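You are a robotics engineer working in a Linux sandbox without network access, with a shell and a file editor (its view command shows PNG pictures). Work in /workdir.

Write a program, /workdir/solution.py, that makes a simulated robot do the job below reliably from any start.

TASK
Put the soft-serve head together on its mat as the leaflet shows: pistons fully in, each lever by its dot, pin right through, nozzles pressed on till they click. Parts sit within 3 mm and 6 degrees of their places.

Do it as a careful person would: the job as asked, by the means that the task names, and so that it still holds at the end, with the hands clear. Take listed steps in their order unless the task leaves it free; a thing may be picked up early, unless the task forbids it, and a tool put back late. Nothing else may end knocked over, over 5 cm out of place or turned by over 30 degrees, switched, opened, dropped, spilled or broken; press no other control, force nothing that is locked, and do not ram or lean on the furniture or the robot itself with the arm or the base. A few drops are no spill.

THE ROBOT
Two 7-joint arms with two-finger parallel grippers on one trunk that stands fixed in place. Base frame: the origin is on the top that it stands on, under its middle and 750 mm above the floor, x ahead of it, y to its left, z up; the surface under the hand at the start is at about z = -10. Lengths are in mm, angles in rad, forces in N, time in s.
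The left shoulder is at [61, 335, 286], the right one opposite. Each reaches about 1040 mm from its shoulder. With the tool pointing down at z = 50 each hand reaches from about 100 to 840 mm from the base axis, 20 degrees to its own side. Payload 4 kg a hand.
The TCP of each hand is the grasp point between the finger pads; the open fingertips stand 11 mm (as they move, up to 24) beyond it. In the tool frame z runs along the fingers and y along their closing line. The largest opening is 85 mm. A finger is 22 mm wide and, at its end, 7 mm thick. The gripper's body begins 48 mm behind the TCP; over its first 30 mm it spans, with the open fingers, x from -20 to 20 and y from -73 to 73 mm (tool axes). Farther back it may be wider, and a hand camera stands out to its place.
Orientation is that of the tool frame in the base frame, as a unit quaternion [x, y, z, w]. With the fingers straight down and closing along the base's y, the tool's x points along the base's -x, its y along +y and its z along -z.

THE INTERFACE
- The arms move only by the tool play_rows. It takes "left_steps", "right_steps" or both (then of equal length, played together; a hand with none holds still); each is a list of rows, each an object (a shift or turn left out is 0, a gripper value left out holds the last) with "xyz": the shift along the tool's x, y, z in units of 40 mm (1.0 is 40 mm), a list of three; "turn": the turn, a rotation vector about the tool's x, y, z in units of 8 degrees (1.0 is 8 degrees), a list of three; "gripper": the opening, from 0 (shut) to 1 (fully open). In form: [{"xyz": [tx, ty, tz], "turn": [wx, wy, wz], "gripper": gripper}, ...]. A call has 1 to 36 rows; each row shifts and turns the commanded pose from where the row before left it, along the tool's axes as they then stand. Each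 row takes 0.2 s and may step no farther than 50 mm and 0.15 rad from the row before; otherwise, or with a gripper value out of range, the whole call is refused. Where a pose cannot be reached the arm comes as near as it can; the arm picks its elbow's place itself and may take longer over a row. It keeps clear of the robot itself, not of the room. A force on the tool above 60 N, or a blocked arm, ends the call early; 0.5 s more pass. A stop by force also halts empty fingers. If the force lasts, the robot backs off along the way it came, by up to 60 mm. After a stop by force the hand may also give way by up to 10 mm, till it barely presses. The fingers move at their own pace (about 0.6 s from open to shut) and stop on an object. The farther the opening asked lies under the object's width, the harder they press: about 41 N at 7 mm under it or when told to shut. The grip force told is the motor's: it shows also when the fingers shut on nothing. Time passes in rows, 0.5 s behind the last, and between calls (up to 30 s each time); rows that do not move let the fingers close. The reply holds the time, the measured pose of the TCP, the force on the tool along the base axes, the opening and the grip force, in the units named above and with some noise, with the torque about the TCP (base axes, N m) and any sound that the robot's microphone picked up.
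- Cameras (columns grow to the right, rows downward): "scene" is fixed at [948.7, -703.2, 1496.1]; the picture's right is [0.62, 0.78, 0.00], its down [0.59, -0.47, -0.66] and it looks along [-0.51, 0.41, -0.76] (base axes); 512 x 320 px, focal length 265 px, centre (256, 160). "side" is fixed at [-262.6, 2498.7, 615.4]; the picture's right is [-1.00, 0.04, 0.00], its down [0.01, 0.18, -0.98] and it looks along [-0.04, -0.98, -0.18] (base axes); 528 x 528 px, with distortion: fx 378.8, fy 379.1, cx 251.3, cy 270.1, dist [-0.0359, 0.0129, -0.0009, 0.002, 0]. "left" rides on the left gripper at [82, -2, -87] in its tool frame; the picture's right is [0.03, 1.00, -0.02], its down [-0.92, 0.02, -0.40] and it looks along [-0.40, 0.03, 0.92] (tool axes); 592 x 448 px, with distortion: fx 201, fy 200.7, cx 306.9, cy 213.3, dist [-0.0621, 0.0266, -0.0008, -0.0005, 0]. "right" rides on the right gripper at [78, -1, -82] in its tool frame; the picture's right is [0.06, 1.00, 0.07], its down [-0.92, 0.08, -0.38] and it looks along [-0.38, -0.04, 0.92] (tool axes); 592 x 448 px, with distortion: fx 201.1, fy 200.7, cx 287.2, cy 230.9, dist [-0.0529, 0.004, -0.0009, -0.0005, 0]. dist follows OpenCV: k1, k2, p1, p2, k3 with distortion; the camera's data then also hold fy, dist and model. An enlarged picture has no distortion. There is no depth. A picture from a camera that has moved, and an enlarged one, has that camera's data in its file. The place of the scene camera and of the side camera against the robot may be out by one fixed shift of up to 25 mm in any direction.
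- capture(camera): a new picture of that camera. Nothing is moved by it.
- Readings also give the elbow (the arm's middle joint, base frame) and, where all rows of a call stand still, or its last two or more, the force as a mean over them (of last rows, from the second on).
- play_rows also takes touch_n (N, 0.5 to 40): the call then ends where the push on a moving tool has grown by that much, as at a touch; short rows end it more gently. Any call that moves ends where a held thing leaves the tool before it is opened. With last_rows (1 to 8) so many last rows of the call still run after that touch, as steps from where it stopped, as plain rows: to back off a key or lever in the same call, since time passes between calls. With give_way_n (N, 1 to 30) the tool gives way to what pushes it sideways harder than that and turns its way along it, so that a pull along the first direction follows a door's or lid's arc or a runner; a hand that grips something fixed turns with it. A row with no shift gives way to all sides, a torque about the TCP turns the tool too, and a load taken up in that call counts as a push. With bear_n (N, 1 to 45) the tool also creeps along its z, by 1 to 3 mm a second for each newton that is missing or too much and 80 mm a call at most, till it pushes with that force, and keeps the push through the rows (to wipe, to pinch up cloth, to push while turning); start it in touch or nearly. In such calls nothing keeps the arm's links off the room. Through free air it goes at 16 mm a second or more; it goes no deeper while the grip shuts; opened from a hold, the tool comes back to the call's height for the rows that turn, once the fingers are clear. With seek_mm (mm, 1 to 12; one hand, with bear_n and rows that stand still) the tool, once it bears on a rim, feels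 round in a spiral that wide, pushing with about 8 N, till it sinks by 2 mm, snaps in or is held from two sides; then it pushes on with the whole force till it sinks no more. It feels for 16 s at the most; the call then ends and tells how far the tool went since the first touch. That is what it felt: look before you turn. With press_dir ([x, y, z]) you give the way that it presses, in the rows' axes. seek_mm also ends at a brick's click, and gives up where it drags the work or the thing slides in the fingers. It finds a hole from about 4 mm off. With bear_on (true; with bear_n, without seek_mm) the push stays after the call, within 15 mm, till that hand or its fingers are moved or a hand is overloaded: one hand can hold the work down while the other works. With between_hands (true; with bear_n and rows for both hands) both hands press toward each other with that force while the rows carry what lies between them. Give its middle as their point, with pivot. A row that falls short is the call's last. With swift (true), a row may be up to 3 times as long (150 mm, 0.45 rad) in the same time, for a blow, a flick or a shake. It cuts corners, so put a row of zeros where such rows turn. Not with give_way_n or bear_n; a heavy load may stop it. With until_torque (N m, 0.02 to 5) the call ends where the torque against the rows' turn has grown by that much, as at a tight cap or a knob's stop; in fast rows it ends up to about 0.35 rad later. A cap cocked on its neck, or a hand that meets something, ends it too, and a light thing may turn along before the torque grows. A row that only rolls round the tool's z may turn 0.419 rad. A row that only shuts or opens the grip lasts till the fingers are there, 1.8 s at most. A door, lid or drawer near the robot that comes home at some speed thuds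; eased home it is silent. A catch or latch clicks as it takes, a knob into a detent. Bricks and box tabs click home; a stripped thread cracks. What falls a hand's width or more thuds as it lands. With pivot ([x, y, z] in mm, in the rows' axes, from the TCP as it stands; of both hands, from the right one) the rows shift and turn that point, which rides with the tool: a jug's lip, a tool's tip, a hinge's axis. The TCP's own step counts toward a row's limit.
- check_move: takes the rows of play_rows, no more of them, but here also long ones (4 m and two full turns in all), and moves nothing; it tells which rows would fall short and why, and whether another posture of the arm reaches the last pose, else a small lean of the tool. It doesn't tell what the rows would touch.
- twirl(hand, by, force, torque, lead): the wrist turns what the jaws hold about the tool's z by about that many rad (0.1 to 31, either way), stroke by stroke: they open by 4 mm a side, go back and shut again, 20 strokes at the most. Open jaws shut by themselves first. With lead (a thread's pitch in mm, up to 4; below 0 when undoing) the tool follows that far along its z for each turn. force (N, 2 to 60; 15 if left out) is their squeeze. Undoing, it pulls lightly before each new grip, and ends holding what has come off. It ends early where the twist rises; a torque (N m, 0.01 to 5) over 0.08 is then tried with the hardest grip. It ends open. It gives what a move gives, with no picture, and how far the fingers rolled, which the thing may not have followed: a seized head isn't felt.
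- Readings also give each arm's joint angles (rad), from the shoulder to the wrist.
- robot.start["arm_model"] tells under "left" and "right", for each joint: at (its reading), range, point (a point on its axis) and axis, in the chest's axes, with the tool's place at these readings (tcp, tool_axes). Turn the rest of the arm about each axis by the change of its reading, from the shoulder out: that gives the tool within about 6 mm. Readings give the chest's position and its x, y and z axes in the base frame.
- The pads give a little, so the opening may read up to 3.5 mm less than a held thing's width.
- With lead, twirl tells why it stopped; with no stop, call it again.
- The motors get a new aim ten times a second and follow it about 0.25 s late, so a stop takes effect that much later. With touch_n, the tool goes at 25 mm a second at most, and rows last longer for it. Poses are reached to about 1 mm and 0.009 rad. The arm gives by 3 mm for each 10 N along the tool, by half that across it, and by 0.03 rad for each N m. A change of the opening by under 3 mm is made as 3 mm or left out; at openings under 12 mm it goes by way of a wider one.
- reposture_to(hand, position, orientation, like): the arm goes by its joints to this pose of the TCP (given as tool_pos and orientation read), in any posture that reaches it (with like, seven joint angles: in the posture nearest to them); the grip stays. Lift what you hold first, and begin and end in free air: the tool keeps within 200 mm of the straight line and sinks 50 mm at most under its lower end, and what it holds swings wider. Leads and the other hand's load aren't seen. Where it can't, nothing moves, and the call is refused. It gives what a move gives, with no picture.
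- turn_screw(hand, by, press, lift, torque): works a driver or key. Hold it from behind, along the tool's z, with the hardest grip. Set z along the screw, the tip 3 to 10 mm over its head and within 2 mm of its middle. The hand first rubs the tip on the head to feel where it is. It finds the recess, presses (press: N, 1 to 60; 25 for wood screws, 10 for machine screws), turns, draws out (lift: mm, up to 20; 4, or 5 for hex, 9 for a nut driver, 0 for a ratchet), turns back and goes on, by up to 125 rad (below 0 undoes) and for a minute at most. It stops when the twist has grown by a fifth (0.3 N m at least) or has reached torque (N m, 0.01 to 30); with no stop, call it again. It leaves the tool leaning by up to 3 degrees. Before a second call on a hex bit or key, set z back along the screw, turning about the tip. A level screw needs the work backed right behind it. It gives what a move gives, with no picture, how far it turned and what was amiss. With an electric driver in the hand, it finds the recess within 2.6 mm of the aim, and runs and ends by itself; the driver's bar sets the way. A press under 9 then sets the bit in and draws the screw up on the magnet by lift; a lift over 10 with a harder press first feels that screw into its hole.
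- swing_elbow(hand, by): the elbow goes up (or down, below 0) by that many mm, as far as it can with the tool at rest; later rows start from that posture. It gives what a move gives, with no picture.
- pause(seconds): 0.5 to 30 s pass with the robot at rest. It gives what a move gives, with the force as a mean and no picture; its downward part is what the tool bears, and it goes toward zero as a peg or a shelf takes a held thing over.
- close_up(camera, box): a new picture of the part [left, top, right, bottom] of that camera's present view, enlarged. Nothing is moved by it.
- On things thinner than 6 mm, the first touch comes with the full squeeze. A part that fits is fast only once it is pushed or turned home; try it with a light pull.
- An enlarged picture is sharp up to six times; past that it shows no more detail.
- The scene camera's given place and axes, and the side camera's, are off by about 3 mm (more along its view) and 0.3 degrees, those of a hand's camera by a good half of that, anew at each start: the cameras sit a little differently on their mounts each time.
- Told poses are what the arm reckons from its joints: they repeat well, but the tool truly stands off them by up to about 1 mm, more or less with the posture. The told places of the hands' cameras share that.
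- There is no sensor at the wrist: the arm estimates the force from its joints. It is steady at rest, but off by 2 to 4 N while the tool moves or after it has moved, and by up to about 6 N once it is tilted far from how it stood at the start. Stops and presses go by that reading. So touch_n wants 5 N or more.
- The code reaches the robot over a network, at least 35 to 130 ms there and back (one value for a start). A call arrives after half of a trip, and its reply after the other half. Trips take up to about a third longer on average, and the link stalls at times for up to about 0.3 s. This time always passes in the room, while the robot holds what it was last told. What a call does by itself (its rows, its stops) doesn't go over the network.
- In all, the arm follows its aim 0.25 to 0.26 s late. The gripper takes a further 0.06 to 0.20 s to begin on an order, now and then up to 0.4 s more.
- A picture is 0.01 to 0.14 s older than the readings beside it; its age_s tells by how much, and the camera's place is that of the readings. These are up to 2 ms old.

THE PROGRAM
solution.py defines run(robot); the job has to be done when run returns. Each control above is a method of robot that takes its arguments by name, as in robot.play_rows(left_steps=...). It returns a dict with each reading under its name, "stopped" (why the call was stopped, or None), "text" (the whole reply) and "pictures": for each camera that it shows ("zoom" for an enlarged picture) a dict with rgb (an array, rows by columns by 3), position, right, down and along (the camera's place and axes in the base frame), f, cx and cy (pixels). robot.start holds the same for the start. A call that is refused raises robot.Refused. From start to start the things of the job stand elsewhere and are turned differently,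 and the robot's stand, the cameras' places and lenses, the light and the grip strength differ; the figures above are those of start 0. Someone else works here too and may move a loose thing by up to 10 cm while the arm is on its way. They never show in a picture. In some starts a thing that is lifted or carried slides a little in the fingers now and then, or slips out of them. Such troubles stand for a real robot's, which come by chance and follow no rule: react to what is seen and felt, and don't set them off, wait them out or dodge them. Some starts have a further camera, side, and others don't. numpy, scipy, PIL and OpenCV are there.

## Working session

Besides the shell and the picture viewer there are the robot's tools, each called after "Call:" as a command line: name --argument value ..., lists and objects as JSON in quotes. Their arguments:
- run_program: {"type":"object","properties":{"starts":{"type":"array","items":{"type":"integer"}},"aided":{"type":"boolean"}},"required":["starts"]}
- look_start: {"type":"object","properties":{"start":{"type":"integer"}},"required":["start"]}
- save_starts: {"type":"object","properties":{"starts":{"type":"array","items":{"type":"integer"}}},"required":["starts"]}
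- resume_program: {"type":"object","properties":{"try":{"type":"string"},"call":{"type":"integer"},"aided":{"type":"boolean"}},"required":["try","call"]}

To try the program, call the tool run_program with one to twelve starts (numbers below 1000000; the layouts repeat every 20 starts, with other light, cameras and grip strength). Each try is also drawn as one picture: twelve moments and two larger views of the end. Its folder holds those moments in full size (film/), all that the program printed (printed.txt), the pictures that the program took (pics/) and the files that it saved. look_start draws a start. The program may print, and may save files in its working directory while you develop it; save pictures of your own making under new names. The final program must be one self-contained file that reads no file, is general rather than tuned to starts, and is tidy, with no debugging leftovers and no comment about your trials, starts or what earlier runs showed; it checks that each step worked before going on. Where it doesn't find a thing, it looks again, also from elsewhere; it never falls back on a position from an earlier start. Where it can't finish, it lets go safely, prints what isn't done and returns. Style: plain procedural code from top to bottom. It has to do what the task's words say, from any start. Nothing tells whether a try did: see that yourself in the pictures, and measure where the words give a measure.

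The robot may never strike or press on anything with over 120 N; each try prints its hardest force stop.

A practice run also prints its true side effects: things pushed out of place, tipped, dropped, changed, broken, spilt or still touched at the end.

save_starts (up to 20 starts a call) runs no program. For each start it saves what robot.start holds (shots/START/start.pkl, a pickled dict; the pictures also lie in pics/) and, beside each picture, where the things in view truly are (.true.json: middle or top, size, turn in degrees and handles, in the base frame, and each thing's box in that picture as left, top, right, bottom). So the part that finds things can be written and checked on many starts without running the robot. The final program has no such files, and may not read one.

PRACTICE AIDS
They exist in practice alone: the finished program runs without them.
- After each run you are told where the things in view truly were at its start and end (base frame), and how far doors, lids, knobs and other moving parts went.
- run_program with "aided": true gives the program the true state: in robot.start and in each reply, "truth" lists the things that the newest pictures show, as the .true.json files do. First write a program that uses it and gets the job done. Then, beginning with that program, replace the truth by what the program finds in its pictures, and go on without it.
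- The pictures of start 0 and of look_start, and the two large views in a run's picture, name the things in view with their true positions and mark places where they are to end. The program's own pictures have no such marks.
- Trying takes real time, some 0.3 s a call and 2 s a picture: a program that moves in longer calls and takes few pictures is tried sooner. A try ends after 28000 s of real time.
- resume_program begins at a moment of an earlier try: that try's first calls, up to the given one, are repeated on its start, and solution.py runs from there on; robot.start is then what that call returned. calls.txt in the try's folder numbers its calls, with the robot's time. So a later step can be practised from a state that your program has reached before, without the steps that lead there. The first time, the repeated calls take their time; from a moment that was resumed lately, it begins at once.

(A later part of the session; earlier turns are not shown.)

```bash
cd /workdir && cat src/50_finding.py
```

```text
# ---------------------------------------------------------------- colours
# A tint is log(red / green), log(blue / green) and log brightness, against the table top.

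TINTS = {
    "brown": ((0.47, -0.35, -0.70), (0.20, 0.35, 0.35)),
    "yellow": ((0.06, -0.90, 0.10), (0.15, 0.38, 0.35)),
    "pink": ((0.55, 0.13, 0.00), (0.22, 0.22, 0.35)),
    "blue": ((-0.50, 0.55, -0.30), (0.28, 0.25, 0.40)),
    "black": ((0.04, -0.06, -1.10), (0.16, 0.17, 0.55)),
    "green": ((-0.33, -0.14, -0.25), (0.12, 0.15, 0.45)),
    "white": ((-0.02, -0.05, 0.60), (0.13, 0.15, 0.28)),
    "steel": ((0.02, -0.18, 0.00), (0.22, 0.30, 0.70)),
    "grey": ((0.00, 0.00, -0.05), (0.12, 0.12, 0.40)),
    "mat": ((-0.04, -0.09, -0.85), (0.12, 0.14, 0.35)),
}


def tint_of(rgb):
    mix = np.float32([[1, 0, 1 / 3], [-1, -1, 1 / 3], [0, 1, 1 / 3]])
    return np.log(rgb.astype(np.float32) + 4) @ mix


def level_grid(centre, radius, spacing, height):
    ticks = np.arange(-radius, radius + 1, spacing)
    xs, ys = np.meshgrid(centre[0] + ticks, centre[1] + ticks)
    return np.stack([xs, ys, np.full(xs.shape, float(height))], -1)


def look_round(cell, hand):
    """A whole view, with the table top's tint and a mask of where the hands don't block it."""
    view = look(cell, hand)
    rows, columns = view.rgb.shape[:2]
    pixels = np.stack(np.meshgrid(np.arange(4, columns, 8), np.arange(4, rows, 8)), -1)
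    free = np.zeros(pixels.shape[:2], np.uint8)
    free.flat[visible(view, view.pose[:3, 3] + 900 * ray(view, pixels).reshape(-1, 3), [])] = 1
    free = cv2.resize(free, (columns, rows)) * (view.rgb.max(2) > 0)
    view.free = cv2.erode(free, np.ones((5, 5))).astype(np.float32)
    spots = project(view, level_grid((600, 0), 560, 28, cell.table)[:, 10:-10])
    tints = tint_of(sample(view.rgb, spots))[sample(view.free, spots) > 0.9]
    usual = np.float32([0.08, -0.07, 4.95])
    crowd = np.exp(-0.5 * norm((tints[:, None] - tints) / (0.04, 0.04, 0.2)) ** 2).sum(1)
    crowd *= np.exp(-0.5 * norm((tints - usual) / (0.15, 0.15, 0.4)) ** 2)
    view.grey = tints[crowd.argmax()] if len(tints) else usual
    return view


def likeness(view, rgb, colour):
    centre, spread = np.float32(TINTS[colour])
    return np.exp(-0.5 * norm((tint_of(rgb) - view.grey - centre) / spread) ** 2)


# ---------------------------------------------------------------- finding the big things

def rectangle(half_x, half_y, z):
    along = np.linspace(-1, 1, 7)[:-1]
    side = np.c_[along, np.ones(6)]
    corners = np.vstack([side, -side, side[:, ::-1] * [1, -1], side[:, ::-1] * [-1, 1]])
    return np.c_[corners * [half_x, half_y], np.full(24, z)]


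SHEET = frame(axes=turn(-27 * DEG * Y)) @ frame(148 * Z, axes_along(X, Y))
PATCHES = {
    "block": [(rectangle(72, 30, 52), "white", 1), (rectangle(104, 88, 0) + 10 * Y, "mat", 1)],
    "lever board": [(rectangle(118, 98, 9), "green", 1), (rectangle(145, 125, 0), "green", -1)],
    "piston board": [(rectangle(118, 88, 9), "green", 1), (rectangle(145, 115, 0), "green", -1)],
    "leaflet": [(apply(SHEET, rectangle(195, 133, 0)), "white", 1.5),
                (apply(SHEET, rectangle(226, 164, 0)), "white", -1)],
}


def level_guesses(cell, thing, views, around, radius):
    """Poses on the table at which the views show the thing's colours, the likeliest first."""
    places = level_grid(around, radius, 16, cell.table).reshape(-1, 3)
    turns = [turn(angle * DEG * Z) for angle in range(0, 360, 10)]
    scores = np.zeros((len(turns), len(places)))
    for view, (points, colour, weight) in itertools.product(views, PATCHES[thing.kind]):
        evidence = cv2.blur((likeness(view, view.rgb, colour) - 0.35) * view.free, (3, 3))
        local = np.float32(apply(inverse(view.pose), places) @ view.lens.T)
        for score, axes in zip(scores, turns):
            offsets = thing.scale * points @ axes.T @ view.pose[:3, :3] @ view.lens.T
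            rays = local[:, None] + np.float32(offsets)
            score += weight * sample(evidence, rays[..., :2] / np.maximum(rays[..., 2:], 1)).mean(1)
    best = scores.max(1)
    peaks = np.flatnonzero((best >= np.roll(best, 1)) & (best >= np.roll(best, -1)))
    return [frame(places[scores[i].argmax()], turns[i])
            for i in peaks[np.argsort(-best[peaks])][:4] if best[i] >= best.max() - 0.3 * abs(best.max())]


def find_level(cell, thing, views, around, radius):
    """Finds a big thing that stands level on the table. Tells if it did."""
    guesses = [thing.pose]
    if thing.pose is None:
        guesses = [shifted(guess, shift) for guess in level_guesses(cell, thing, views, around, radius)
                   for shift in level_grid((0, 0), 12, 12, 0).reshape(-1, 3)]
    pose = best_fit(views, thing.form, guesses, 11, 16, hold=STANDING if cell.parts else LEVEL)
    if edge_score(views, thing.form, pose, 2) > (0.3 if thing is cell.leaflet else 0.15):
        thing.pose = pose
    return thing.pose is not None


def calibrate(cell, pad_views, block_views):
    """Fits how the cameras sit on the hands, and the block's pose and size, to views of the
    hands' own open pads and of the block.

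    The unknowns: each camera's shift and turn on its mount, the block's shift, turn and
    growth, and a small shift of each view for what the arm doesn't know of its own place.
    """
    block = cell.block
    stiffness = np.r_[[25, 25, 8, 3e6, 3e6, 3e6] * 2, [0.1] * 5, [250] * 3 * len(block_views)]
    total = np.r_[cell.mount["left"], cell.mount["right"], np.zeros(len(stiffness) - 12)]
    for reach in (3.5, 3, 2.5, 2, 1.5, 1, 0.7, 0.7):
        targets = [(view, block.form, block.pose) for view in block_views]
        targets += [(view, PADS, view.tool) for view in pad_views]
        matches, slopes = [], []
        for i, (view, form, pose) in enumerate(targets):
            if m := match_edges(view, form, pose, reach):
                slope = np.zeros((len(m.off), len(total)))
                first, axes = 6 * HANDS.index(view.hand), view.pose[:3, :3]
                swings = np.cross(m.points - view.pose[:3, 3], m.sideways)
                slope[:, first:first + 6] = -np.c_[m.sideways @ axes, swings @ axes]
                if i < len(block_views):
                    arms = m.points - pose[:3, 3]
                    slope[:, 12:17] = np.c_[m.sideways, np.cross(arms, m.sideways) @ Z, dot(arms, m.sideways)]
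                    slope[:, 17 + 3 * i:20 + 3 * i] = -m.sideways
                matches.append(m)
                slopes.append(slope)
        step = best_step(matches, slopes, reach, stiffness, -total)
        total += step
        if block_views:
            block.pose = shifted(turned(block.pose, step[15] * Z, block.pose[:3, 3]), step[12:15])
            resize(block, block.scale * (1 + step[16]))
        cell.mount = dict(zip(HANDS, total[:12].reshape(2, 6)))
        slacks = list(total[17:].reshape(-1, 3)) + [0] * len(pad_views)
        for view, slack in zip(block_views + pad_views, slacks):
            view.pose = shifted(mounted(view.told, cell.mount[view.hand]), slack)


def along_rays(pose, place, views, slides):
    """The pose slid along each view's line of sight to a place."""
    return [shifted(pose, slide * unit(view.pose[:3, 3] - place)) for view in views for slide in slides]


def size_block(cell, views):
    """Gives the roughly placed block the size and pose that suit the views best."""
    block, fits = cell.block, []
    guesses = along_rays(block.pose, middle(block.form, block.pose), views[:2], range(-48, 49, 4))
    for scale in np.arange(0.91, 1.1, 0.03):
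        resize(block, scale)
        pose = best_fit(views, block.form, guesses, 7, 3, hold=LEVEL)
        fits.append((edge_score(views, block.form, pose, 1.5), scale, pose))
    _, scale, block.pose = max(fits, key=lambda fit: fit[0])
    resize(block, scale)


# ---------------------------------------------------------------- finding the parts

BLOBS = {  # length and width of a part's coloured stretch, and the height of its middle on the part
    "piston": (90, 20, 46), "nozzle": (26, 24, 11), "stopper": (20, 14, 23),
    "lever": (38, 16, 54), "pin": (166, 7, 87),
}
JOLTS = np.random.default_rng(0).normal(size=(40, 6))


def bar(length, width, angle, size):
    """A mask of a turned rectangle, on a grid of 2 mm."""
    local = level_grid((0, 0), size, 2, 0) @ turn(angle * Z)
    inside = np.clip(((length / 2, width / 2) - np.abs(local[..., :2])) / 2 + 0.5, 0, 1)
    return np.float32(inside.prod(-1))


def blobs(cell, view, part, around, radius):
    """Places and headings, just over the table, where the view shows something like the part."""
    length, width, _ = part.scale * np.array(BLOBS[part.kind])
    unclaimed = view.free.copy()
    for thing in known(cell):
        share = 0 if thing.colour == part.colour else {"block": 0.5, "leaflet": 0.2}.get(thing.kind, 1)
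        pixels = project(view, apply(thing.pose, thing.form.skin))
        pixels = pixels[in_picture(view, pixels, -300)]
        if share < 1 and len(pixels):
            cover = cv2.fillConvexPoly(np.ones_like(unclaimed), cv2.convexHull(np.int32(pixels)), share)
            unclaimed *= cv2.erode(cover, np.ones((3, 3)))
    grid = level_grid(around, radius, 2, cell.table + 20)
    pixels = project(view, grid)
    plan = sample(view.rgb, pixels)
    ground = cv2.medianBlur(plan, 2 * int(width) + 5)
    oddness = norm(tint_of(plan) - tint_of(ground)) ** 2
    alike = likeness(view, plan, part.colour)
    rivals = sum(likeness(view, plan, colour) for colour in COLOURS if colour != part.colour)
    evidence = alike ** 2 / (alike + rivals + 0.01) * oddness / (oddness + 0.015) * sample(unclaimed, pixels)
    evidence *= np.minimum(1, 3 * sum(likeness(view, ground, colour) for colour in ("grey", "green", "mat")))
    evidence *= 1 - 0.5 * likeness(view, ground, part.colour)
    angles = np.linspace(0, np.pi, int(6 + 2.5 * length / width), endpoint=False)
    size = 2 * int((length + width) / 4 + 8)
    responses = []
    for angle in angles:
        core = bar(length, width, angle, size)
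        rim = bar(length + 16, width + 16, angle, size) - bar(length + 4, width + 4, angle, size)
        ends = bar(length + 26, width, angle, size) - bar(length + 8, width, angle, size)
        responses.append(cv2.filter2D(evidence, -1, core / core.sum() - rim / rim.sum() - 0.6 * ends / ends.sum()))
    response, which = np.max(responses, 0), np.argmax(responses, 0)
    floor = max(0.08, 0.35 * response.max())
    while response.max() > floor:
        at = np.unravel_index(response.argmax(), response.shape)
        yield grid[at], heading(angles[which[at]])
        local = np.abs((grid - grid[at]) @ turn(angles[which[at]] * Z))
        response[(local[..., 0] < 0.9 * length) & (local[..., 1] < width + 4)] = 0


def meeting(first, second):
    """Where the rays of two sightings come nearest, and how near."""
    eyes = [sighting.view.pose[:3, 3] for sighting in (first, second)]
    runs = np.linalg.lstsq(np.c_[first.ray, -second.ray], eyes[1] - eyes[0])[0]
    one, other = eyes[0] + runs[0] * first.ray, eyes[1] + runs[1] * second.ray
    return (one + other) / 2, norm(one - other)


def rolls_of(part, step):
    return [turn(roll * DEG * Z) for roll in range(0, 360, step if part.kind == "lever" else 360)]


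def part_guesses(part, centre, sightings):
    """The ways in which a part may lie with its coloured stretch at the centre."""
    length, width, height = part.scale * np.array(BLOBS[part.kind])
    if length > 2 * width:
        axes = [Z] + [turn(angle * DEG * unit(np.cross(s.along, s.ray))) @ s.along
                      for s in sightings for angle in range(0, 360, 15)]
    else:
        axes = [Z, -Z] + [slope_up(a, e) for e in range(-60, 61, 20) for a in range(0, 360, 15 + abs(e) // 4)]
    return [frame(centre, axes_along(axis, Z) @ roll) @ frame(-height * Z)
            for axis in axes for roll in rolls_of(part, 30)]


def look_alikes(part, pose, views):
    """Poses that might be mistaken for this one: slid, rolled, end for end, askew or nearer."""
    height = part.scale * BLOBS[part.kind][2]
    slides = np.arange(-2 - height // 15, 3 + height // 15) * 2.5
    changes = [frame(slide * Z, flip @ roll) for flip in (np.eye(3), turn(np.pi * X))
               for roll in rolls_of(part, 20) for slide in (slides if part.kind != "lever" else [0])]
    changes += [frame(2.5 * jolt[:3], turn(jolt[3:] * 3.5 / height)) for jolt in JOLTS]
    return ([pose @ frame(height * Z) @ change @ frame(-height * Z) for change in changes]
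            + along_rays(pose, apply(pose, height * Z), views, range(-15, 16, 3)))


def best_fit(views, form, poses, reach, count, screens=(), hold=FREE):
    """Fits ever fewer of the guessed poses ever more closely. Gives the best one."""
    for keep, shares in ((count, (1, 0.8)), (count // 3 + 1, (0.6, 0.45)), (count // 8 + 1, (0.3, 0.2))):
        poses = sorted(poses, key=lambda pose: -edge_score(views, form, pose, reach * shares[0]))
        poses = [fit_pose(views, form, pose, reach * np.array(shares), screens * (keep < 9), hold)
                 for pose in poses[:keep]]
    return max(poses, key=lambda pose: edge_score(views, form, pose, 0.18 * reach))


def screens_near(cell, place, but=()):
    return [(t.form, t.pose) for t in known(cell, but) if distance_to(t.form, t.pose, [place])[0] < 90]


def may_be(cell, part, first, second):
    """Whether two sightings meet over the table, at a place where no such part is known yet."""
    centre, miss = meeting(first, second)
    return (miss < 9 + BLOBS[part.kind][0] / 15 and norm(first.ray - second.ray) > 0.2
            and -8 < centre[2] - cell.table < 140
            and all(distance_to(t.form, t.pose, [centre])[0] > 2 for t in known(cell) if t.kind == part.kind))


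def recognise(cell, part, sightings):
    """Gives the part its pose if two sightings show it."""
    centre = meeting(*sightings)[0]
    views, screens = [s.view for s in sightings], screens_near(cell, centre)
    pose = best_fit(views, part.form, part_guesses(part, centre, sightings), 5, 48, screens)
    for reach in (4, 3):
        pose = best_fit(views, part.form, look_alikes(part, pose, views), reach, 16, screens)
    part.score = min(edge_score([view], part.form, fit_pose([view], part.form, pose, (1.5, 1), hold=SHIFT_ONLY), 0.8, screens)
                     for view in views)
    if part.score > SURE[part.kind] and lowest(part.form, pose) > cell.table - 6:
        part.pose = pose


def missing(things):
    return [thing for thing in things if thing.pose is None]


def spot(cell, hand, wide, parts, around, earlier):
    """Looks closely at whatever may be one of these like parts, and pairs it with earlier sightings."""
    margin = 1.25 * norm(parts[0].form.skin - BLOBS[parts[0].kind][2] * Z).max() + 6
    sightings = []
    for place, along in itertools.islice(blobs(cell, wide, parts[0], around, 330), len(parts) + 6):
        new = Record(ray=unit(place - wide.pose[:3, 3]), along=along, view=wide)
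        partners = [old for old in earlier if may_be(cell, parts[0], old, new)]
        if missing(parts) and (partners or len(sightings) < len(parts) + 2):
            new.view = look_at(cell, hand, place, margin)
            sightings.append(new)
            for old in sorted(partners, key=lambda old: meeting(old, new)[1])[:2]:
                if missing(parts) and may_be(cell, parts[0], old, new):
                    recognise(cell, missing(parts)[0], (old, new))
    earlier += sightings


VIEWPOINTS = [(-80, 66, 320), (100, 68, 320), (180, 62, 270), (0, 74, 250), (-130, 48, 250), (130, 48, 250)]


def search(cell, things, around, viewpoints=VIEWPOINTS):
    """Looks at a place on the table from one side after another till the things are found."""
    hand = max(HANDS, key=lambda hand: (cell.held[hand] is None, around[1] * SIDE[hand]))
    around, wides, sightings = np.r_[around[:2], cell.table], [], collections.defaultdict(list)
    for azimuth, elevation, distance in viewpoints:
        if missing(things) and watch(cell, hand, around, slope_up(azimuth * SIDE[hand], elevation), distance):
            wides.append(look_round(cell, hand))
            for thing in things:
                if thing.kind in PATCHES:
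                    find_level(cell, thing, wides, around, 170)
            for colour in dict.fromkeys(thing.colour for thing in missing(things) if thing.colour):
                parts = [thing for thing in missing(things) if thing.colour == colour]
                spot(cell, hand, wides[-1], parts, around, sightings[colour])
```

```bash
cd /workdir && cat src/60_planning.py src/70_handling.py
```

```text
# ---------------------------------------------------------------- choosing grips
# Where a part may be gripped: height on its axis, its width there, and angles of the tool
# (0 comes along the axis from the outer end, 90 from the side).

GRIP_PLACES = {
    "piston": [(88, 22, (45, 60, 75, 90)), (36, 22, (60, 90, 120)), (12, 22, (135, 180))],
    "nozzle": [(13, 30, (30, 45, 60, 75, 90)), (9, 30, (105, 120, 135, 180))],
    "stopper": [(28, 16, (0, 15, 30, 45, 60, 90)), (8, 9.5, (90, 135, 180))],
    "lever": [(66, 17, (0, 15, 30, 45, 60, 90)), (53, 17, (60, 90, 120)), (40, 17, (60, 75, 90, 105, 120))],
    "pin": [(z, 16 if z > 154 else 5.6, (60, 75, 90, 105, 120)) for z in (162, 112, 85, 62)],
}
# The flats of a lever's hub and toe: their middle, the line along which the fingers close, the width and a cost.
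LEVER_FLATS = [((0, 7, 13), Y, 37.7, 0.3), ((0, 3, 11), X, 11.6, 0.3), ((0, 22, -7), Y, 8, 2), ((0, 22, -4), X, 11.6, 1)]
# Spots on the pads: how far off their middle line, how far from the fingertip, and a cost.
PAD_SPOTS = [(0, 9, 0.0), (0, 6, 0.15), (0, 3, 0.7), (0, 1, 1.5), (7, 4.5, 0.8), (-7, 4.5, 0.8)]
ROLLS = np.array([frame(axes=turn(angle * DEG * Z)) for angle in range(0, 360, 15)])
STROKE = {"piston": 66, "nozzle": 12, "stopper": 19.3, "lever": 20, "pin": 154}
MAY_LET_GO = {"piston": (0,), "nozzle": (0, 4), "stopper": (0, 9), "lever": (0,), "pin": (0, 60, 88, 110)}
SEATING_HAND = {"piston": "left", "nozzle": "right"}
STANDOFF, HOVER = 4, 50


def tool_on_axis(height, angle, flip, across, depth, width):
    """The tool's pose, in a part's frame, with a spot of its pads on the part's axis."""
    toward = -np.cos(angle * DEG) * Z - np.sin(angle * DEG) * X
    axes = np.stack([np.cross(flip * Y, toward), flip * Y, toward], 1)
    return frame(height * Z, axes) @ frame((-across, 0, depth - fingertip(width)))


def grips_of(part):
    """The ways to grip a part. Each has a tool pose, in the part's frame, for every side to come from."""
    grips = []
    for height, width, angles in GRIP_PLACES[part.kind]:
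        for angle, flip, (across, depth, cost) in itertools.product(angles, (1, -1), PAD_SPOTS):
            tool = tool_on_axis(height * part.scale, angle, flip, across, depth, width * part.scale)
            unseen_tip = tool[2, 0] > 0 and part.kind in ("piston", "pin")
            at_the_edge = across != 0 and not 40 < angle % 90 < 65
            if part.kind == "lever" or not at_the_edge:
                grips.append(Record(tools=ROLLS @ tool, width=width * part.scale, cost=cost + unseen_tip + at_the_edge))
    for centre, line, width, extra in LEVER_FLATS if part.kind == "lever" else ():
        rolls = np.array([frame(part.scale * np.array(centre), turn(a * DEG * line)) for a in range(0, 360, 15)])
        for flip, (across, depth, cost) in itertools.product((1, -1), PAD_SPOTS):
            tool = frame(axes=axes_along(Z, np.cross(line, Z))) @ tool_on_axis(0, 0, flip, across, depth, width * part.scale)
            grips.append(Record(tools=rolls @ tool, width=width * part.scale, cost=cost + extra))
    return grips


def awkwardness(hand, tools, most_lean=62):
    """A cost for each tool pose: how much it leans and strains the arm; inf is out of reach."""
    lean = np.arccos(np.clip(-tools[..., 2, 2], -1, 1))
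    costs, fair = np.full(lean.shape, np.inf), lean < most_lean * DEG
    if fair.any():
        costs[fair] = postures(hand, tools[fair])[1] + 1.5 * lean[fair] ** 2
    return costs


def seat_pose(cell, part):
    return cell.block.pose @ part.seat


def placing_costs(cell, hand, part, tools):
    """Costs of seating the part with these tool poses on it, for each roll that it may end in."""
    seats = seat_pose(cell, part) @ (ROLLS[:1] if part.kind == "lever" else ROLLS)
    start = advanced(seats, STROKE[part.kind] * part.scale + STANDOFF) @ tools[..., None, :, :]
    ends = (frame(HOVER * Z) @ start, seats @ tools[..., None, :, :])
    barred = 0 if SEATING_HAND.get(part.kind, hand) == hand else np.inf
    return np.maximum(*(awkwardness(hand, end) for end in ends)) + barred


def best_placing(cell, hand, part, tool, width):
    """The roll with which to seat a part so held, and how far short of home to let it go."""
    costs = placing_costs(cell, hand, part, tool)
    points = surroundings(cell, [part], near=seat_pose(cell, part))
    for short, i in itertools.product(MAY_LET_GO[part.kind], np.argsort(costs)[:np.isfinite(costs).sum()]):
        seat = seat_pose(cell, part) @ ROLLS[i]
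        outs = np.linspace(short, STROKE[part.kind], 3) * part.scale
        rooms = (clearance(cell, gripper_shape(round(width + spare)), advanced(seat, out) @ tool, points, 2)
                 for out in outs for spare in (0, 12))
        if all(room > 0.8 for room in rooms) and arm_fits(cell, hand, seat @ tool):
            return Record(roll=ROLLS[i], short=short * part.scale)
    return None


def can_grip(cell, part, tool, width, opening, elbow_room):
    """Whether the fingers can close on the lying part without meeting its support or neighbours."""
    pose, floor = part.pose @ tool, max(cell.table, lowest(part.form, part.pose))
    opened, closed = gripper_shape(round(width + opening)), gripper_shape(round(width))
    if min(lowest(closed, pose), lowest(opened, pose)) < floor + 1:
        return False
    if distance_to(opened, tool, part.form.skin).min() < 1.5:
        return False
    if (distance_to(closed, tool, part.form.skin) < -1.5).any():
        return False
    for thing in known(cell, [part]):
        wanted = {"lever board": 0.7, "piston board": 0.7, "leaflet": 12, "block": 2}.get(thing.kind, elbow_room)
        points = apply(thing.pose, thing.form.skin)
        if any(clearance(cell, form, pose, points, wanted + 1, floor=False) < wanted for form in (opened, closed)):
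            return False
    return True


def best_handover(cell, giver, part, tool, width):
    """Where a part so held can be offered, and how the other hand then takes it to seat it."""
    taker, grips = OTHER[giver], grips_of(part)
    takes = np.array([grip.tools for grip in grips])
    costs = placing_costs(cell, taker, part, takes if part.kind == "lever" else takes[:, :1]).min(-1)
    costs = costs + np.array([grip.cost for grip in grips])[:, None] + 2 * (takes[..., :3, 2] @ tool[:3, 2]) ** 2
    giver_skin = apply(tool, gripper_shape(round(width + 14)).skin)
    giver_skin = np.vstack([giver_skin, apply(tool, gripper_shape(round(width)).skin)])
    tried = 0
    for i, j in zip(*np.unravel_index(np.argsort(costs, axis=None), costs.shape)):
        if np.isinf(costs[i, j]) or tried > 5:
            break
        forms = [gripper_shape(round(grips[i].width + spare)) for spare in (0, 18)]
        if all(distance_to(form, takes[i, j], giver_skin).min() > 2.5 for form in forms):
            if best_placing(cell, taker, part, takes[i, j], grips[i].width):
                tried += 1
                offer = best_offer(cell, part, {giver: tool, taker: takes[i, j]})
                if offer is not None:
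                    return Record(offer=offer, tool=takes[i, j], width=grips[i].width)
    return None


def all_tool_turns(leans):
    return np.array([frame(axes=tool_axes(heading(side * DEG), lean * DEG, heading(toward * DEG)))
                     for lean in leans for toward in range(0, 360, 30 if lean else 360)
                     for side in range(0, 360, 20)])


def best_offer(cell, part, tools):
    """A pose of the part in the air at which both hands can hold it as given."""
    points = surroundings(cell, [part])
    places = [(x, cell.block.pose[1, 3] / 2 + y, z) for x in (470, 560) for y in (-110, 0, 110) for z in (130, 190)]
    turns = all_tool_turns((15, 30, 45, 60, 75)) @ frame(axes=tools["left"][:3, :3].T)
    poses = np.vstack([frame(place) @ turns @ frame(-middle(part.form, np.eye(4))) for place in places])
    costs = poses[:, 2, 3] / 200
    for hand in HANDS:
        fair = np.isfinite(costs)
        costs[fair] += awkwardness(hand, advanced(poses[fair] @ tools[hand], -HOVER / 2), 80)
    for pose in poses[np.argsort(costs)[:min(60, np.isfinite(costs).sum())]]:
        held = {hand: pose @ tools[hand] for hand in HANDS}
        ways = {hand: postures(hand, [held[hand], advanced(held[hand], -HOVER)]) for hand in HANDS}
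        spine = arm_spine("right", held["right"], forward("right", ways["right"][0][0])[1])
        rooms = [clearance(cell, part.form, pose, points, 25)]
        for hand, (joints, strain) in ways.items():
            rooms += [clearance(cell, gripper_shape(40), held[hand], points, 25), 30 - strain.max(),
                      arm_clearance(cell, hand, held[hand], joints[0], spine if hand == "left" else None)]
        if min(rooms) >= 25:
            return pose
    return None


def best_pick(cell, part):
    """The hand and grip to pick the part with: one that can seat it, else one that can hand it
    over, else any by which it can be laid down afresh."""
    grips = grips_of(part)
    tools = np.array([grip.tools for grip in grips])
    tools_to_seat = tools if part.kind == "lever" else tools[:, :1]
    cautions = [(16, 4, 0.0), (9, 1.5, 0.4), (7, -3, 5.0)]
    costs = []
    for hand in HANDS:
        pick = np.maximum(awkwardness(hand, part.pose @ tools), awkwardness(hand, advanced(part.pose @ tools, -HOVER)))
        pick += np.array([grip.cost for grip in grips])[:, None]
        seat = placing_costs(cell, hand, part, tools_to_seat).min(-1)
        costs.append([[pick + rest + extra for _, _, extra in cautions] for rest in (seat, 3.5, 12)])
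    costs, verdicts = np.array(costs), {}
    order = np.argsort(costs, axis=None)[:np.isfinite(costs).sum()]
    for h, way, caution, i, j in zip(*np.unravel_index(order, costs.shape)):
        hand, tool, width = HANDS[h], tools[i, j], grips[i].width
        key = (h, way, i, j if part.kind == "lever" and way == 0 else 0)
        if (verdicts.get(key, True) and can_grip(cell, part, tool, width, *cautions[caution][:2])
                and arm_fits(cell, hand, part.pose @ tool)):
            verdicts[key] = way == 2 or (best_placing, best_handover)[way](cell, hand, part, tool, width)
            if verdicts[key]:
                return Record(hand=hand, tool=tool, width=width, opening=width + cautions[caution][0])
    return None


def off_face(tool, outward):
    """Where a hand waits before its fingertips touch a face."""
    return advanced(shifted(tool, 6 * outward), -HOVER)


def best_push(cell, hand, face, stroke=0, but=(), other_tools=(), other_gap=0):
    """The pose at which shut fingertips touch a face, to back it or to push it a stroke along its -z.

    The other hand is to be at its given poses meanwhile.
    """
    touches, outward = [tool_on_axis(0, 0, 1, 0, 0, 0)], face[:3, 2]
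    for angle, flip in itertools.product((25, 40, 55, 70, 82, 90, 105, 120), (1, -1)):
        overhang = 7 * np.tan(max(angle - 90, 0) * DEG)
        touches.append(tool_on_axis(overhang, angle, flip, -11 * flip, 5 * (angle >= 90), 0))
    tools = (face @ ROLLS[:, None] @ np.array(touches)).reshape(-1, 4, 4)
    way = [frame((2 - share * stroke) * outward) for share in (0, 0.5, 1)]
    costs = np.max([awkwardness(hand, poses) for poses in (advanced(tools, -HOVER), tools, way[-1] @ tools)], 0)
    costs += 0.1 * joint_travel(cell, hand, postures(hand, tools)[0]) + 5 * np.maximum(tools[:, :3, 2] @ outward + 0.1, 0)
    points = surroundings(cell, but, near=face)
    others = np.reshape([apply(pose, gripper_shape(round(other_gap)).skin) for pose in other_tools], (-1, 3))
    for tool in tools[np.argsort(costs)[:np.isfinite(costs).sum()]]:
        poses = [off_face(tool, outward)] + [move @ tool for move in way]
        if (all(clearance(cell, gripper_shape(0), pose, points, 6) > room for pose, room in zip(poses, (5, 1, 1, 1)))
                and all(clearance(cell, gripper_shape(0), pose, others, 16, floor=False) >= 16 for pose in poses)
                and all(arm_fits(cell, hand, pose, other) for pose in poses for other in [None, *other_tools])):
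            return tool
    return None


def best_rest(cell, hand, part, view):
    """A tool pose that lays the held part low on a spot where the view shows bare table."""
    form, points = gripper_shape(round(finger_gap(cell, hand)) + 12), surroundings(cell, [part], hand)
    turns = all_tool_turns((0, 15, 30, 45, 60))
    centres = np.array([middle(part.form, t @ part.in_hand) for t in turns])
    depths = np.array([min(lowest(form, t) - 1, lowest(part.form, t @ part.in_hand)) for t in turns])
    spots = level_grid((560, 0), 520, 20, cell.table)[:, 15:-15].reshape(-1, 3)
    pixels = project(view, spots[:, None] + level_grid((0, 0), 48, 8, 0).reshape(-1, 3))
    bare = (likeness(view, sample(view.rgb, pixels), "grey") * sample(view.free, pixels) > 0.25).all(1)
    spots = [spot for spot in spots[bare] if norm(points[:, :2] - spot[:2]).min() > 70]
    for spot in sorted(spots, key=lambda spot: norm(spot - part.pose[:3, 3]))[:48:3]:
        tools = turns.copy()
        tools[:, :3, 3] = spot - np.c_[centres[:, :2], depths]
        costs = awkwardness(hand, tools) + 0.6 * (centres[:, 2] - depths)
        for tool in tools[np.argsort(costs)[:min(20, np.isfinite(costs).sum())]]:
            bodies = ((form, tool), (part.form, tool @ part.in_hand))
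            if all(clearance(cell, *body, points, 15, floor=False) >= 15 for body in bodies) and arm_fits(cell, hand, tool):
                return tool
    return None


# ---------------------------------------------------------------- keeping track

def name_of(thing):
    return f"{thing.colour} lever" if thing.kind == "lever" else thing.kind


def skin_of(thing):
    return apply(thing.pose, thing.form.skin)


def lose(thing, why):
    """Forgets a thing's pose. Gives the setback to raise."""
    thing.last_seen = middle(thing.form, thing.pose)
    thing.pose, thing.in_block, thing.home = None, None, False
    return Setback(f"the {name_of(thing)} {why}")


def follow(cell, thing, views, guesses, hold):
    """Updates a thing's pose from views of it. Tells whether it shows near one of the guesses."""
    screens = screens_near(cell, middle(thing.form, guesses[0]), [thing])
    pose = best_fit(views, thing.form, guesses, 3.5, 6, screens, hold)
    thing.score = edge_score(views, thing.form, pose, 0.7, screens)
    if thing.score > SURE[thing.kind]:
        thing.pose = pose
    return thing.score > SURE[thing.kind]


def nudges(pose, size):
    return [shifted(pose, shift) for shift in level_grid((0, 0), size, 3, 0).reshape(-1, 3)]


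def moved(form, before, after):
    """How far the farthest point of a shape has moved."""
    return norm(apply(after, form.skin) - apply(before, form.skin)).max()


def parts_in_block(cell):
    return [part for part in cell.parts if part.in_block is not None]


def check_block(cell, views):
    """Updates the pose of the block and the parts in it from the first view, and corrects the
    other views' camera places so that they see it there too."""
    block = cell.block
    farther = [nudge @ frame(axes=turn(angle * DEG * Z)) for nudge in nudges(block.pose, 18)[::2] for angle in (-5, 0, 5)]
    if not any(follow(cell, block, views[:1], guesses, STANDING) for guesses in (nudges(block.pose, 3), farther)):
        raise lose(block, "is no longer where it stood")
    for part in parts_in_block(cell):
        part.pose = block.pose @ part.in_block
    screens = screens_near(cell, block.pose[:3, 3], [block])
    for view in views[1:]:
        seen = fit_pose([view], block.form, block.pose, (3.5, 2.5, 1.5, 1, 0.7), screens, LEVEL)
        view.pose = block.pose @ inverse(seen) @ view.pose
    return views


def look_at_head(cell, hands, points=()):
    """Views of the block and further points, with the block's pose brought up to date."""
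    scene = np.vstack([skin_of(cell.block), np.reshape(points, (-1, 3))])
    return check_block(cell, [look_at(cell, hand, scene, 22) for hand in hands])


def find_again(cell, thing):
    """Looks for a thing round where it was last seen, then all over the table."""
    search(cell, [thing], thing.last_seen)
    places = [np.array([x, y, 0]) for x in (420, 720) for y in (-480, -160, 160, 480)]
    for place in sorted(places, key=lambda place: norm(place - thing.last_seen)):
        search(cell, [thing], place, VIEWPOINTS[:2])
    if thing.pose is None:
        raise Setback(f"the {name_of(thing)} is not to be seen")


# ---------------------------------------------------------------- handling parts

def stand_aside(cell, hand):
    axes = tool_axes(heading(45 * DEG * SIDE[hand]), 20 * DEG, SIDE[hand] * Y)
    return any(travel(cell, hand, frame((520, y * SIDE[hand], z), axes)) for y, z in ((520, 220), (420, 340)))


def make_way(cell, hand, tools):
    """Takes the other hand away if it would be near this one at any of these poses."""
    other_form, other_pose = gripper(cell, OTHER[hand])
    points = apply(other_pose, other_form.skin)
    rooms = [min(clearance(cell, gripper_shape(50), tool, points, 20, floor=False),
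                 arm_clearance(cell, hand, tool, joints, spine_now(cell, OTHER[hand]), leaflet=False))
             for tool, joints in zip(tools, postures(hand, tools)[0])]
    if min(rooms) < 20:
        stand_aside(cell, OTHER[hand])


def reach(cell, hand, goal):
    """Travels to a pose; if need be the other hand goes aside, and then this one goes a longer way round."""
    for aside in (None, OTHER[hand], hand):
        if (aside is None or stand_aside(cell, aside)) and travel(cell, hand, goal):
            return
    raise Setback(f"the {hand} hand finds no free way")


def join_other(cell, hand, goal):
    """Travels to a pose near the other hand, which stays where it is."""
    if not (travel(cell, hand, goal) or stand_aside(cell, hand) and travel(cell, hand, goal)):
        raise Setback(f"the {hand} hand finds no free way to the other")


def close_on(cell, hand, part, tool, width):
    """Goes in from the hover to the grip and shuts the fingers. Tells if they hold the part."""
    goal = part.pose @ tool
    glide(cell, hand, advanced(goal, -16))
    glide(cell, hand, goal, 25, touch_n=10)
    set_gap(cell, hand, 0)
    return abs(finger_gap(cell, hand) - width + 0.7) < 2.5


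def grab(cell, hand, part):
    cell.held = {hand: part, OTHER[hand]: None}
    part.in_hand, part.width = inverse(tool_pose(cell, hand)) @ part.pose, finger_gap(cell, hand)
    part.in_block, part.home = None, False


def let_go(cell, hand, opening):
    """Opens the fingers and draws them back."""
    cell.held[hand] = None
    set_gap(cell, hand, opening)
    glide(cell, hand, advanced(cell.aim[hand], -HOVER))


def pick_up(cell, part):
    """Takes the part from where it lies. Tells which hand has it."""
    plan = best_pick(cell, part)
    if plan is None:
        raise lose(part, "lies where the fingers can't get at it")
    hand, planned = plan.hand, part.pose
    hover = advanced(planned @ plan.tool, -HOVER)
    make_way(cell, hand, [hover, planned @ plan.tool])
    set_gap(cell, hand, max(plan.opening, 50))
    reach(cell, hand, hover)
    if not follow(cell, part, [look_at(cell, hand, skin_of(part), 12)], nudges(part.pose, 3), CLOSE):
        raise lose(part, "is no longer where it lay")
    if moved(part.form, planned, part.pose) > 8:
        raise Setback(f"the {name_of(part)} has shifted")
    set_gap(cell, hand, plan.opening)
    if not close_on(cell, hand, part, plan.tool, plan.width):
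        let_go(cell, hand, plan.opening)
        raise lose(part, "didn't come between the fingers")
    grab(cell, hand, part)
    glide(cell, hand, shifted(cell.aim[hand], HOVER * Z), 70)
    return hand


def check_grip(cell, hand, part, views):
    """Measures how the part sits in the fingers, in which it may have slid or swung."""
    tool = tool_pose(cell, hand)
    pads = apply(tool, (fingertip(part.width) - 6) * Z)
    slips = (turned(shifted(part.pose, tool[:3, :3] @ (x, 0, z)), angle * DEG * tool[:3, 1], pads)
             for x in range(-12, 13, 4) for z in range(-8, 13, 4) for angle in range(-40, 41, 5))
    if not follow(cell, part, views, [part.pose], CLOSE) or part.score < 1.3 * SURE[part.kind]:
        if not follow(cell, part, views, [part.pose, *slips], FREE):
            raise Setback(f"the {name_of(part)} doesn't sit in the fingers as thought")
    part.in_hand = inverse(tool) @ part.pose


def hand_over(cell, giver, part):
    """Passes the part to the other hand, in a grip by which that can seat it."""
    taker, plan = OTHER[giver], best_handover(cell, giver, part, inverse(part.in_hand), part.width)
    if plan is None:
        raise Setback(f"the {name_of(part)} can't be seated or passed on as it is held")
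    offer = plan.offer @ inverse(part.in_hand)
    make_way(cell, giver, [offer, advanced(offer, 60)])
    reach(cell, giver, offer)
    set_gap(cell, taker, plan.width + 18)
    join_other(cell, taker, advanced(part.pose @ plan.tool, -HOVER))
    check_grip(cell, giver, part, [look_at(cell, taker, skin_of(part))])
    if moved(part.form, plan.offer, part.pose) > 6:
        raise Setback(f"the {name_of(part)} has slid in the fingers")
    if not close_on(cell, taker, part, plan.tool, plan.width):
        let_go(cell, taker, plan.width + 18)
        raise Setback(f"the {taker} hand didn't get hold of the {name_of(part)}")
    opening = part.width + 14
    grab(cell, taker, part)
    let_go(cell, giver, opening)
    return taker


def lay_down(cell, hand, part):
    """Lays the held part on the table, to be found and taken afresh."""
    for y in (330, 150, 500):
        if watch(cell, hand, np.array([520, y * SIDE[hand], cell.table]), slope_up(90 * SIDE[hand], 80), 330):
            rest = best_rest(cell, hand, part, look_round(cell, hand))
            if rest is not None:
                make_way(cell, hand, [rest])
                reach(cell, hand, shifted(rest, 35 * Z))
                glide(cell, hand, rest, 20, touch_n=6)
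                let_go(cell, hand, part.width + 12)
                lose(part, "was laid down")
                return
    raise Setback(f"there is no free spot for the {name_of(part)}")


def holder_of(cell, part):
    return next((hand for hand in HANDS if cell.held[hand] is part), None)


def fetch(cell, part):
    """Gets the part into a hand that can seat it. Gives that hand and how it will."""
    hand = holder_of(cell, part) or pick_up(cell, part)
    for _ in range(3):
        check_grip(cell, hand, part, [look_at(cell, hand, skin_of(part))])
        if placing := best_placing(cell, hand, part, inverse(part.in_hand), part.width):
            return hand, placing
        hand = hand_over(cell, hand, part)
    raise Setback(f"the {name_of(part)} can't be seated as it is held")
```

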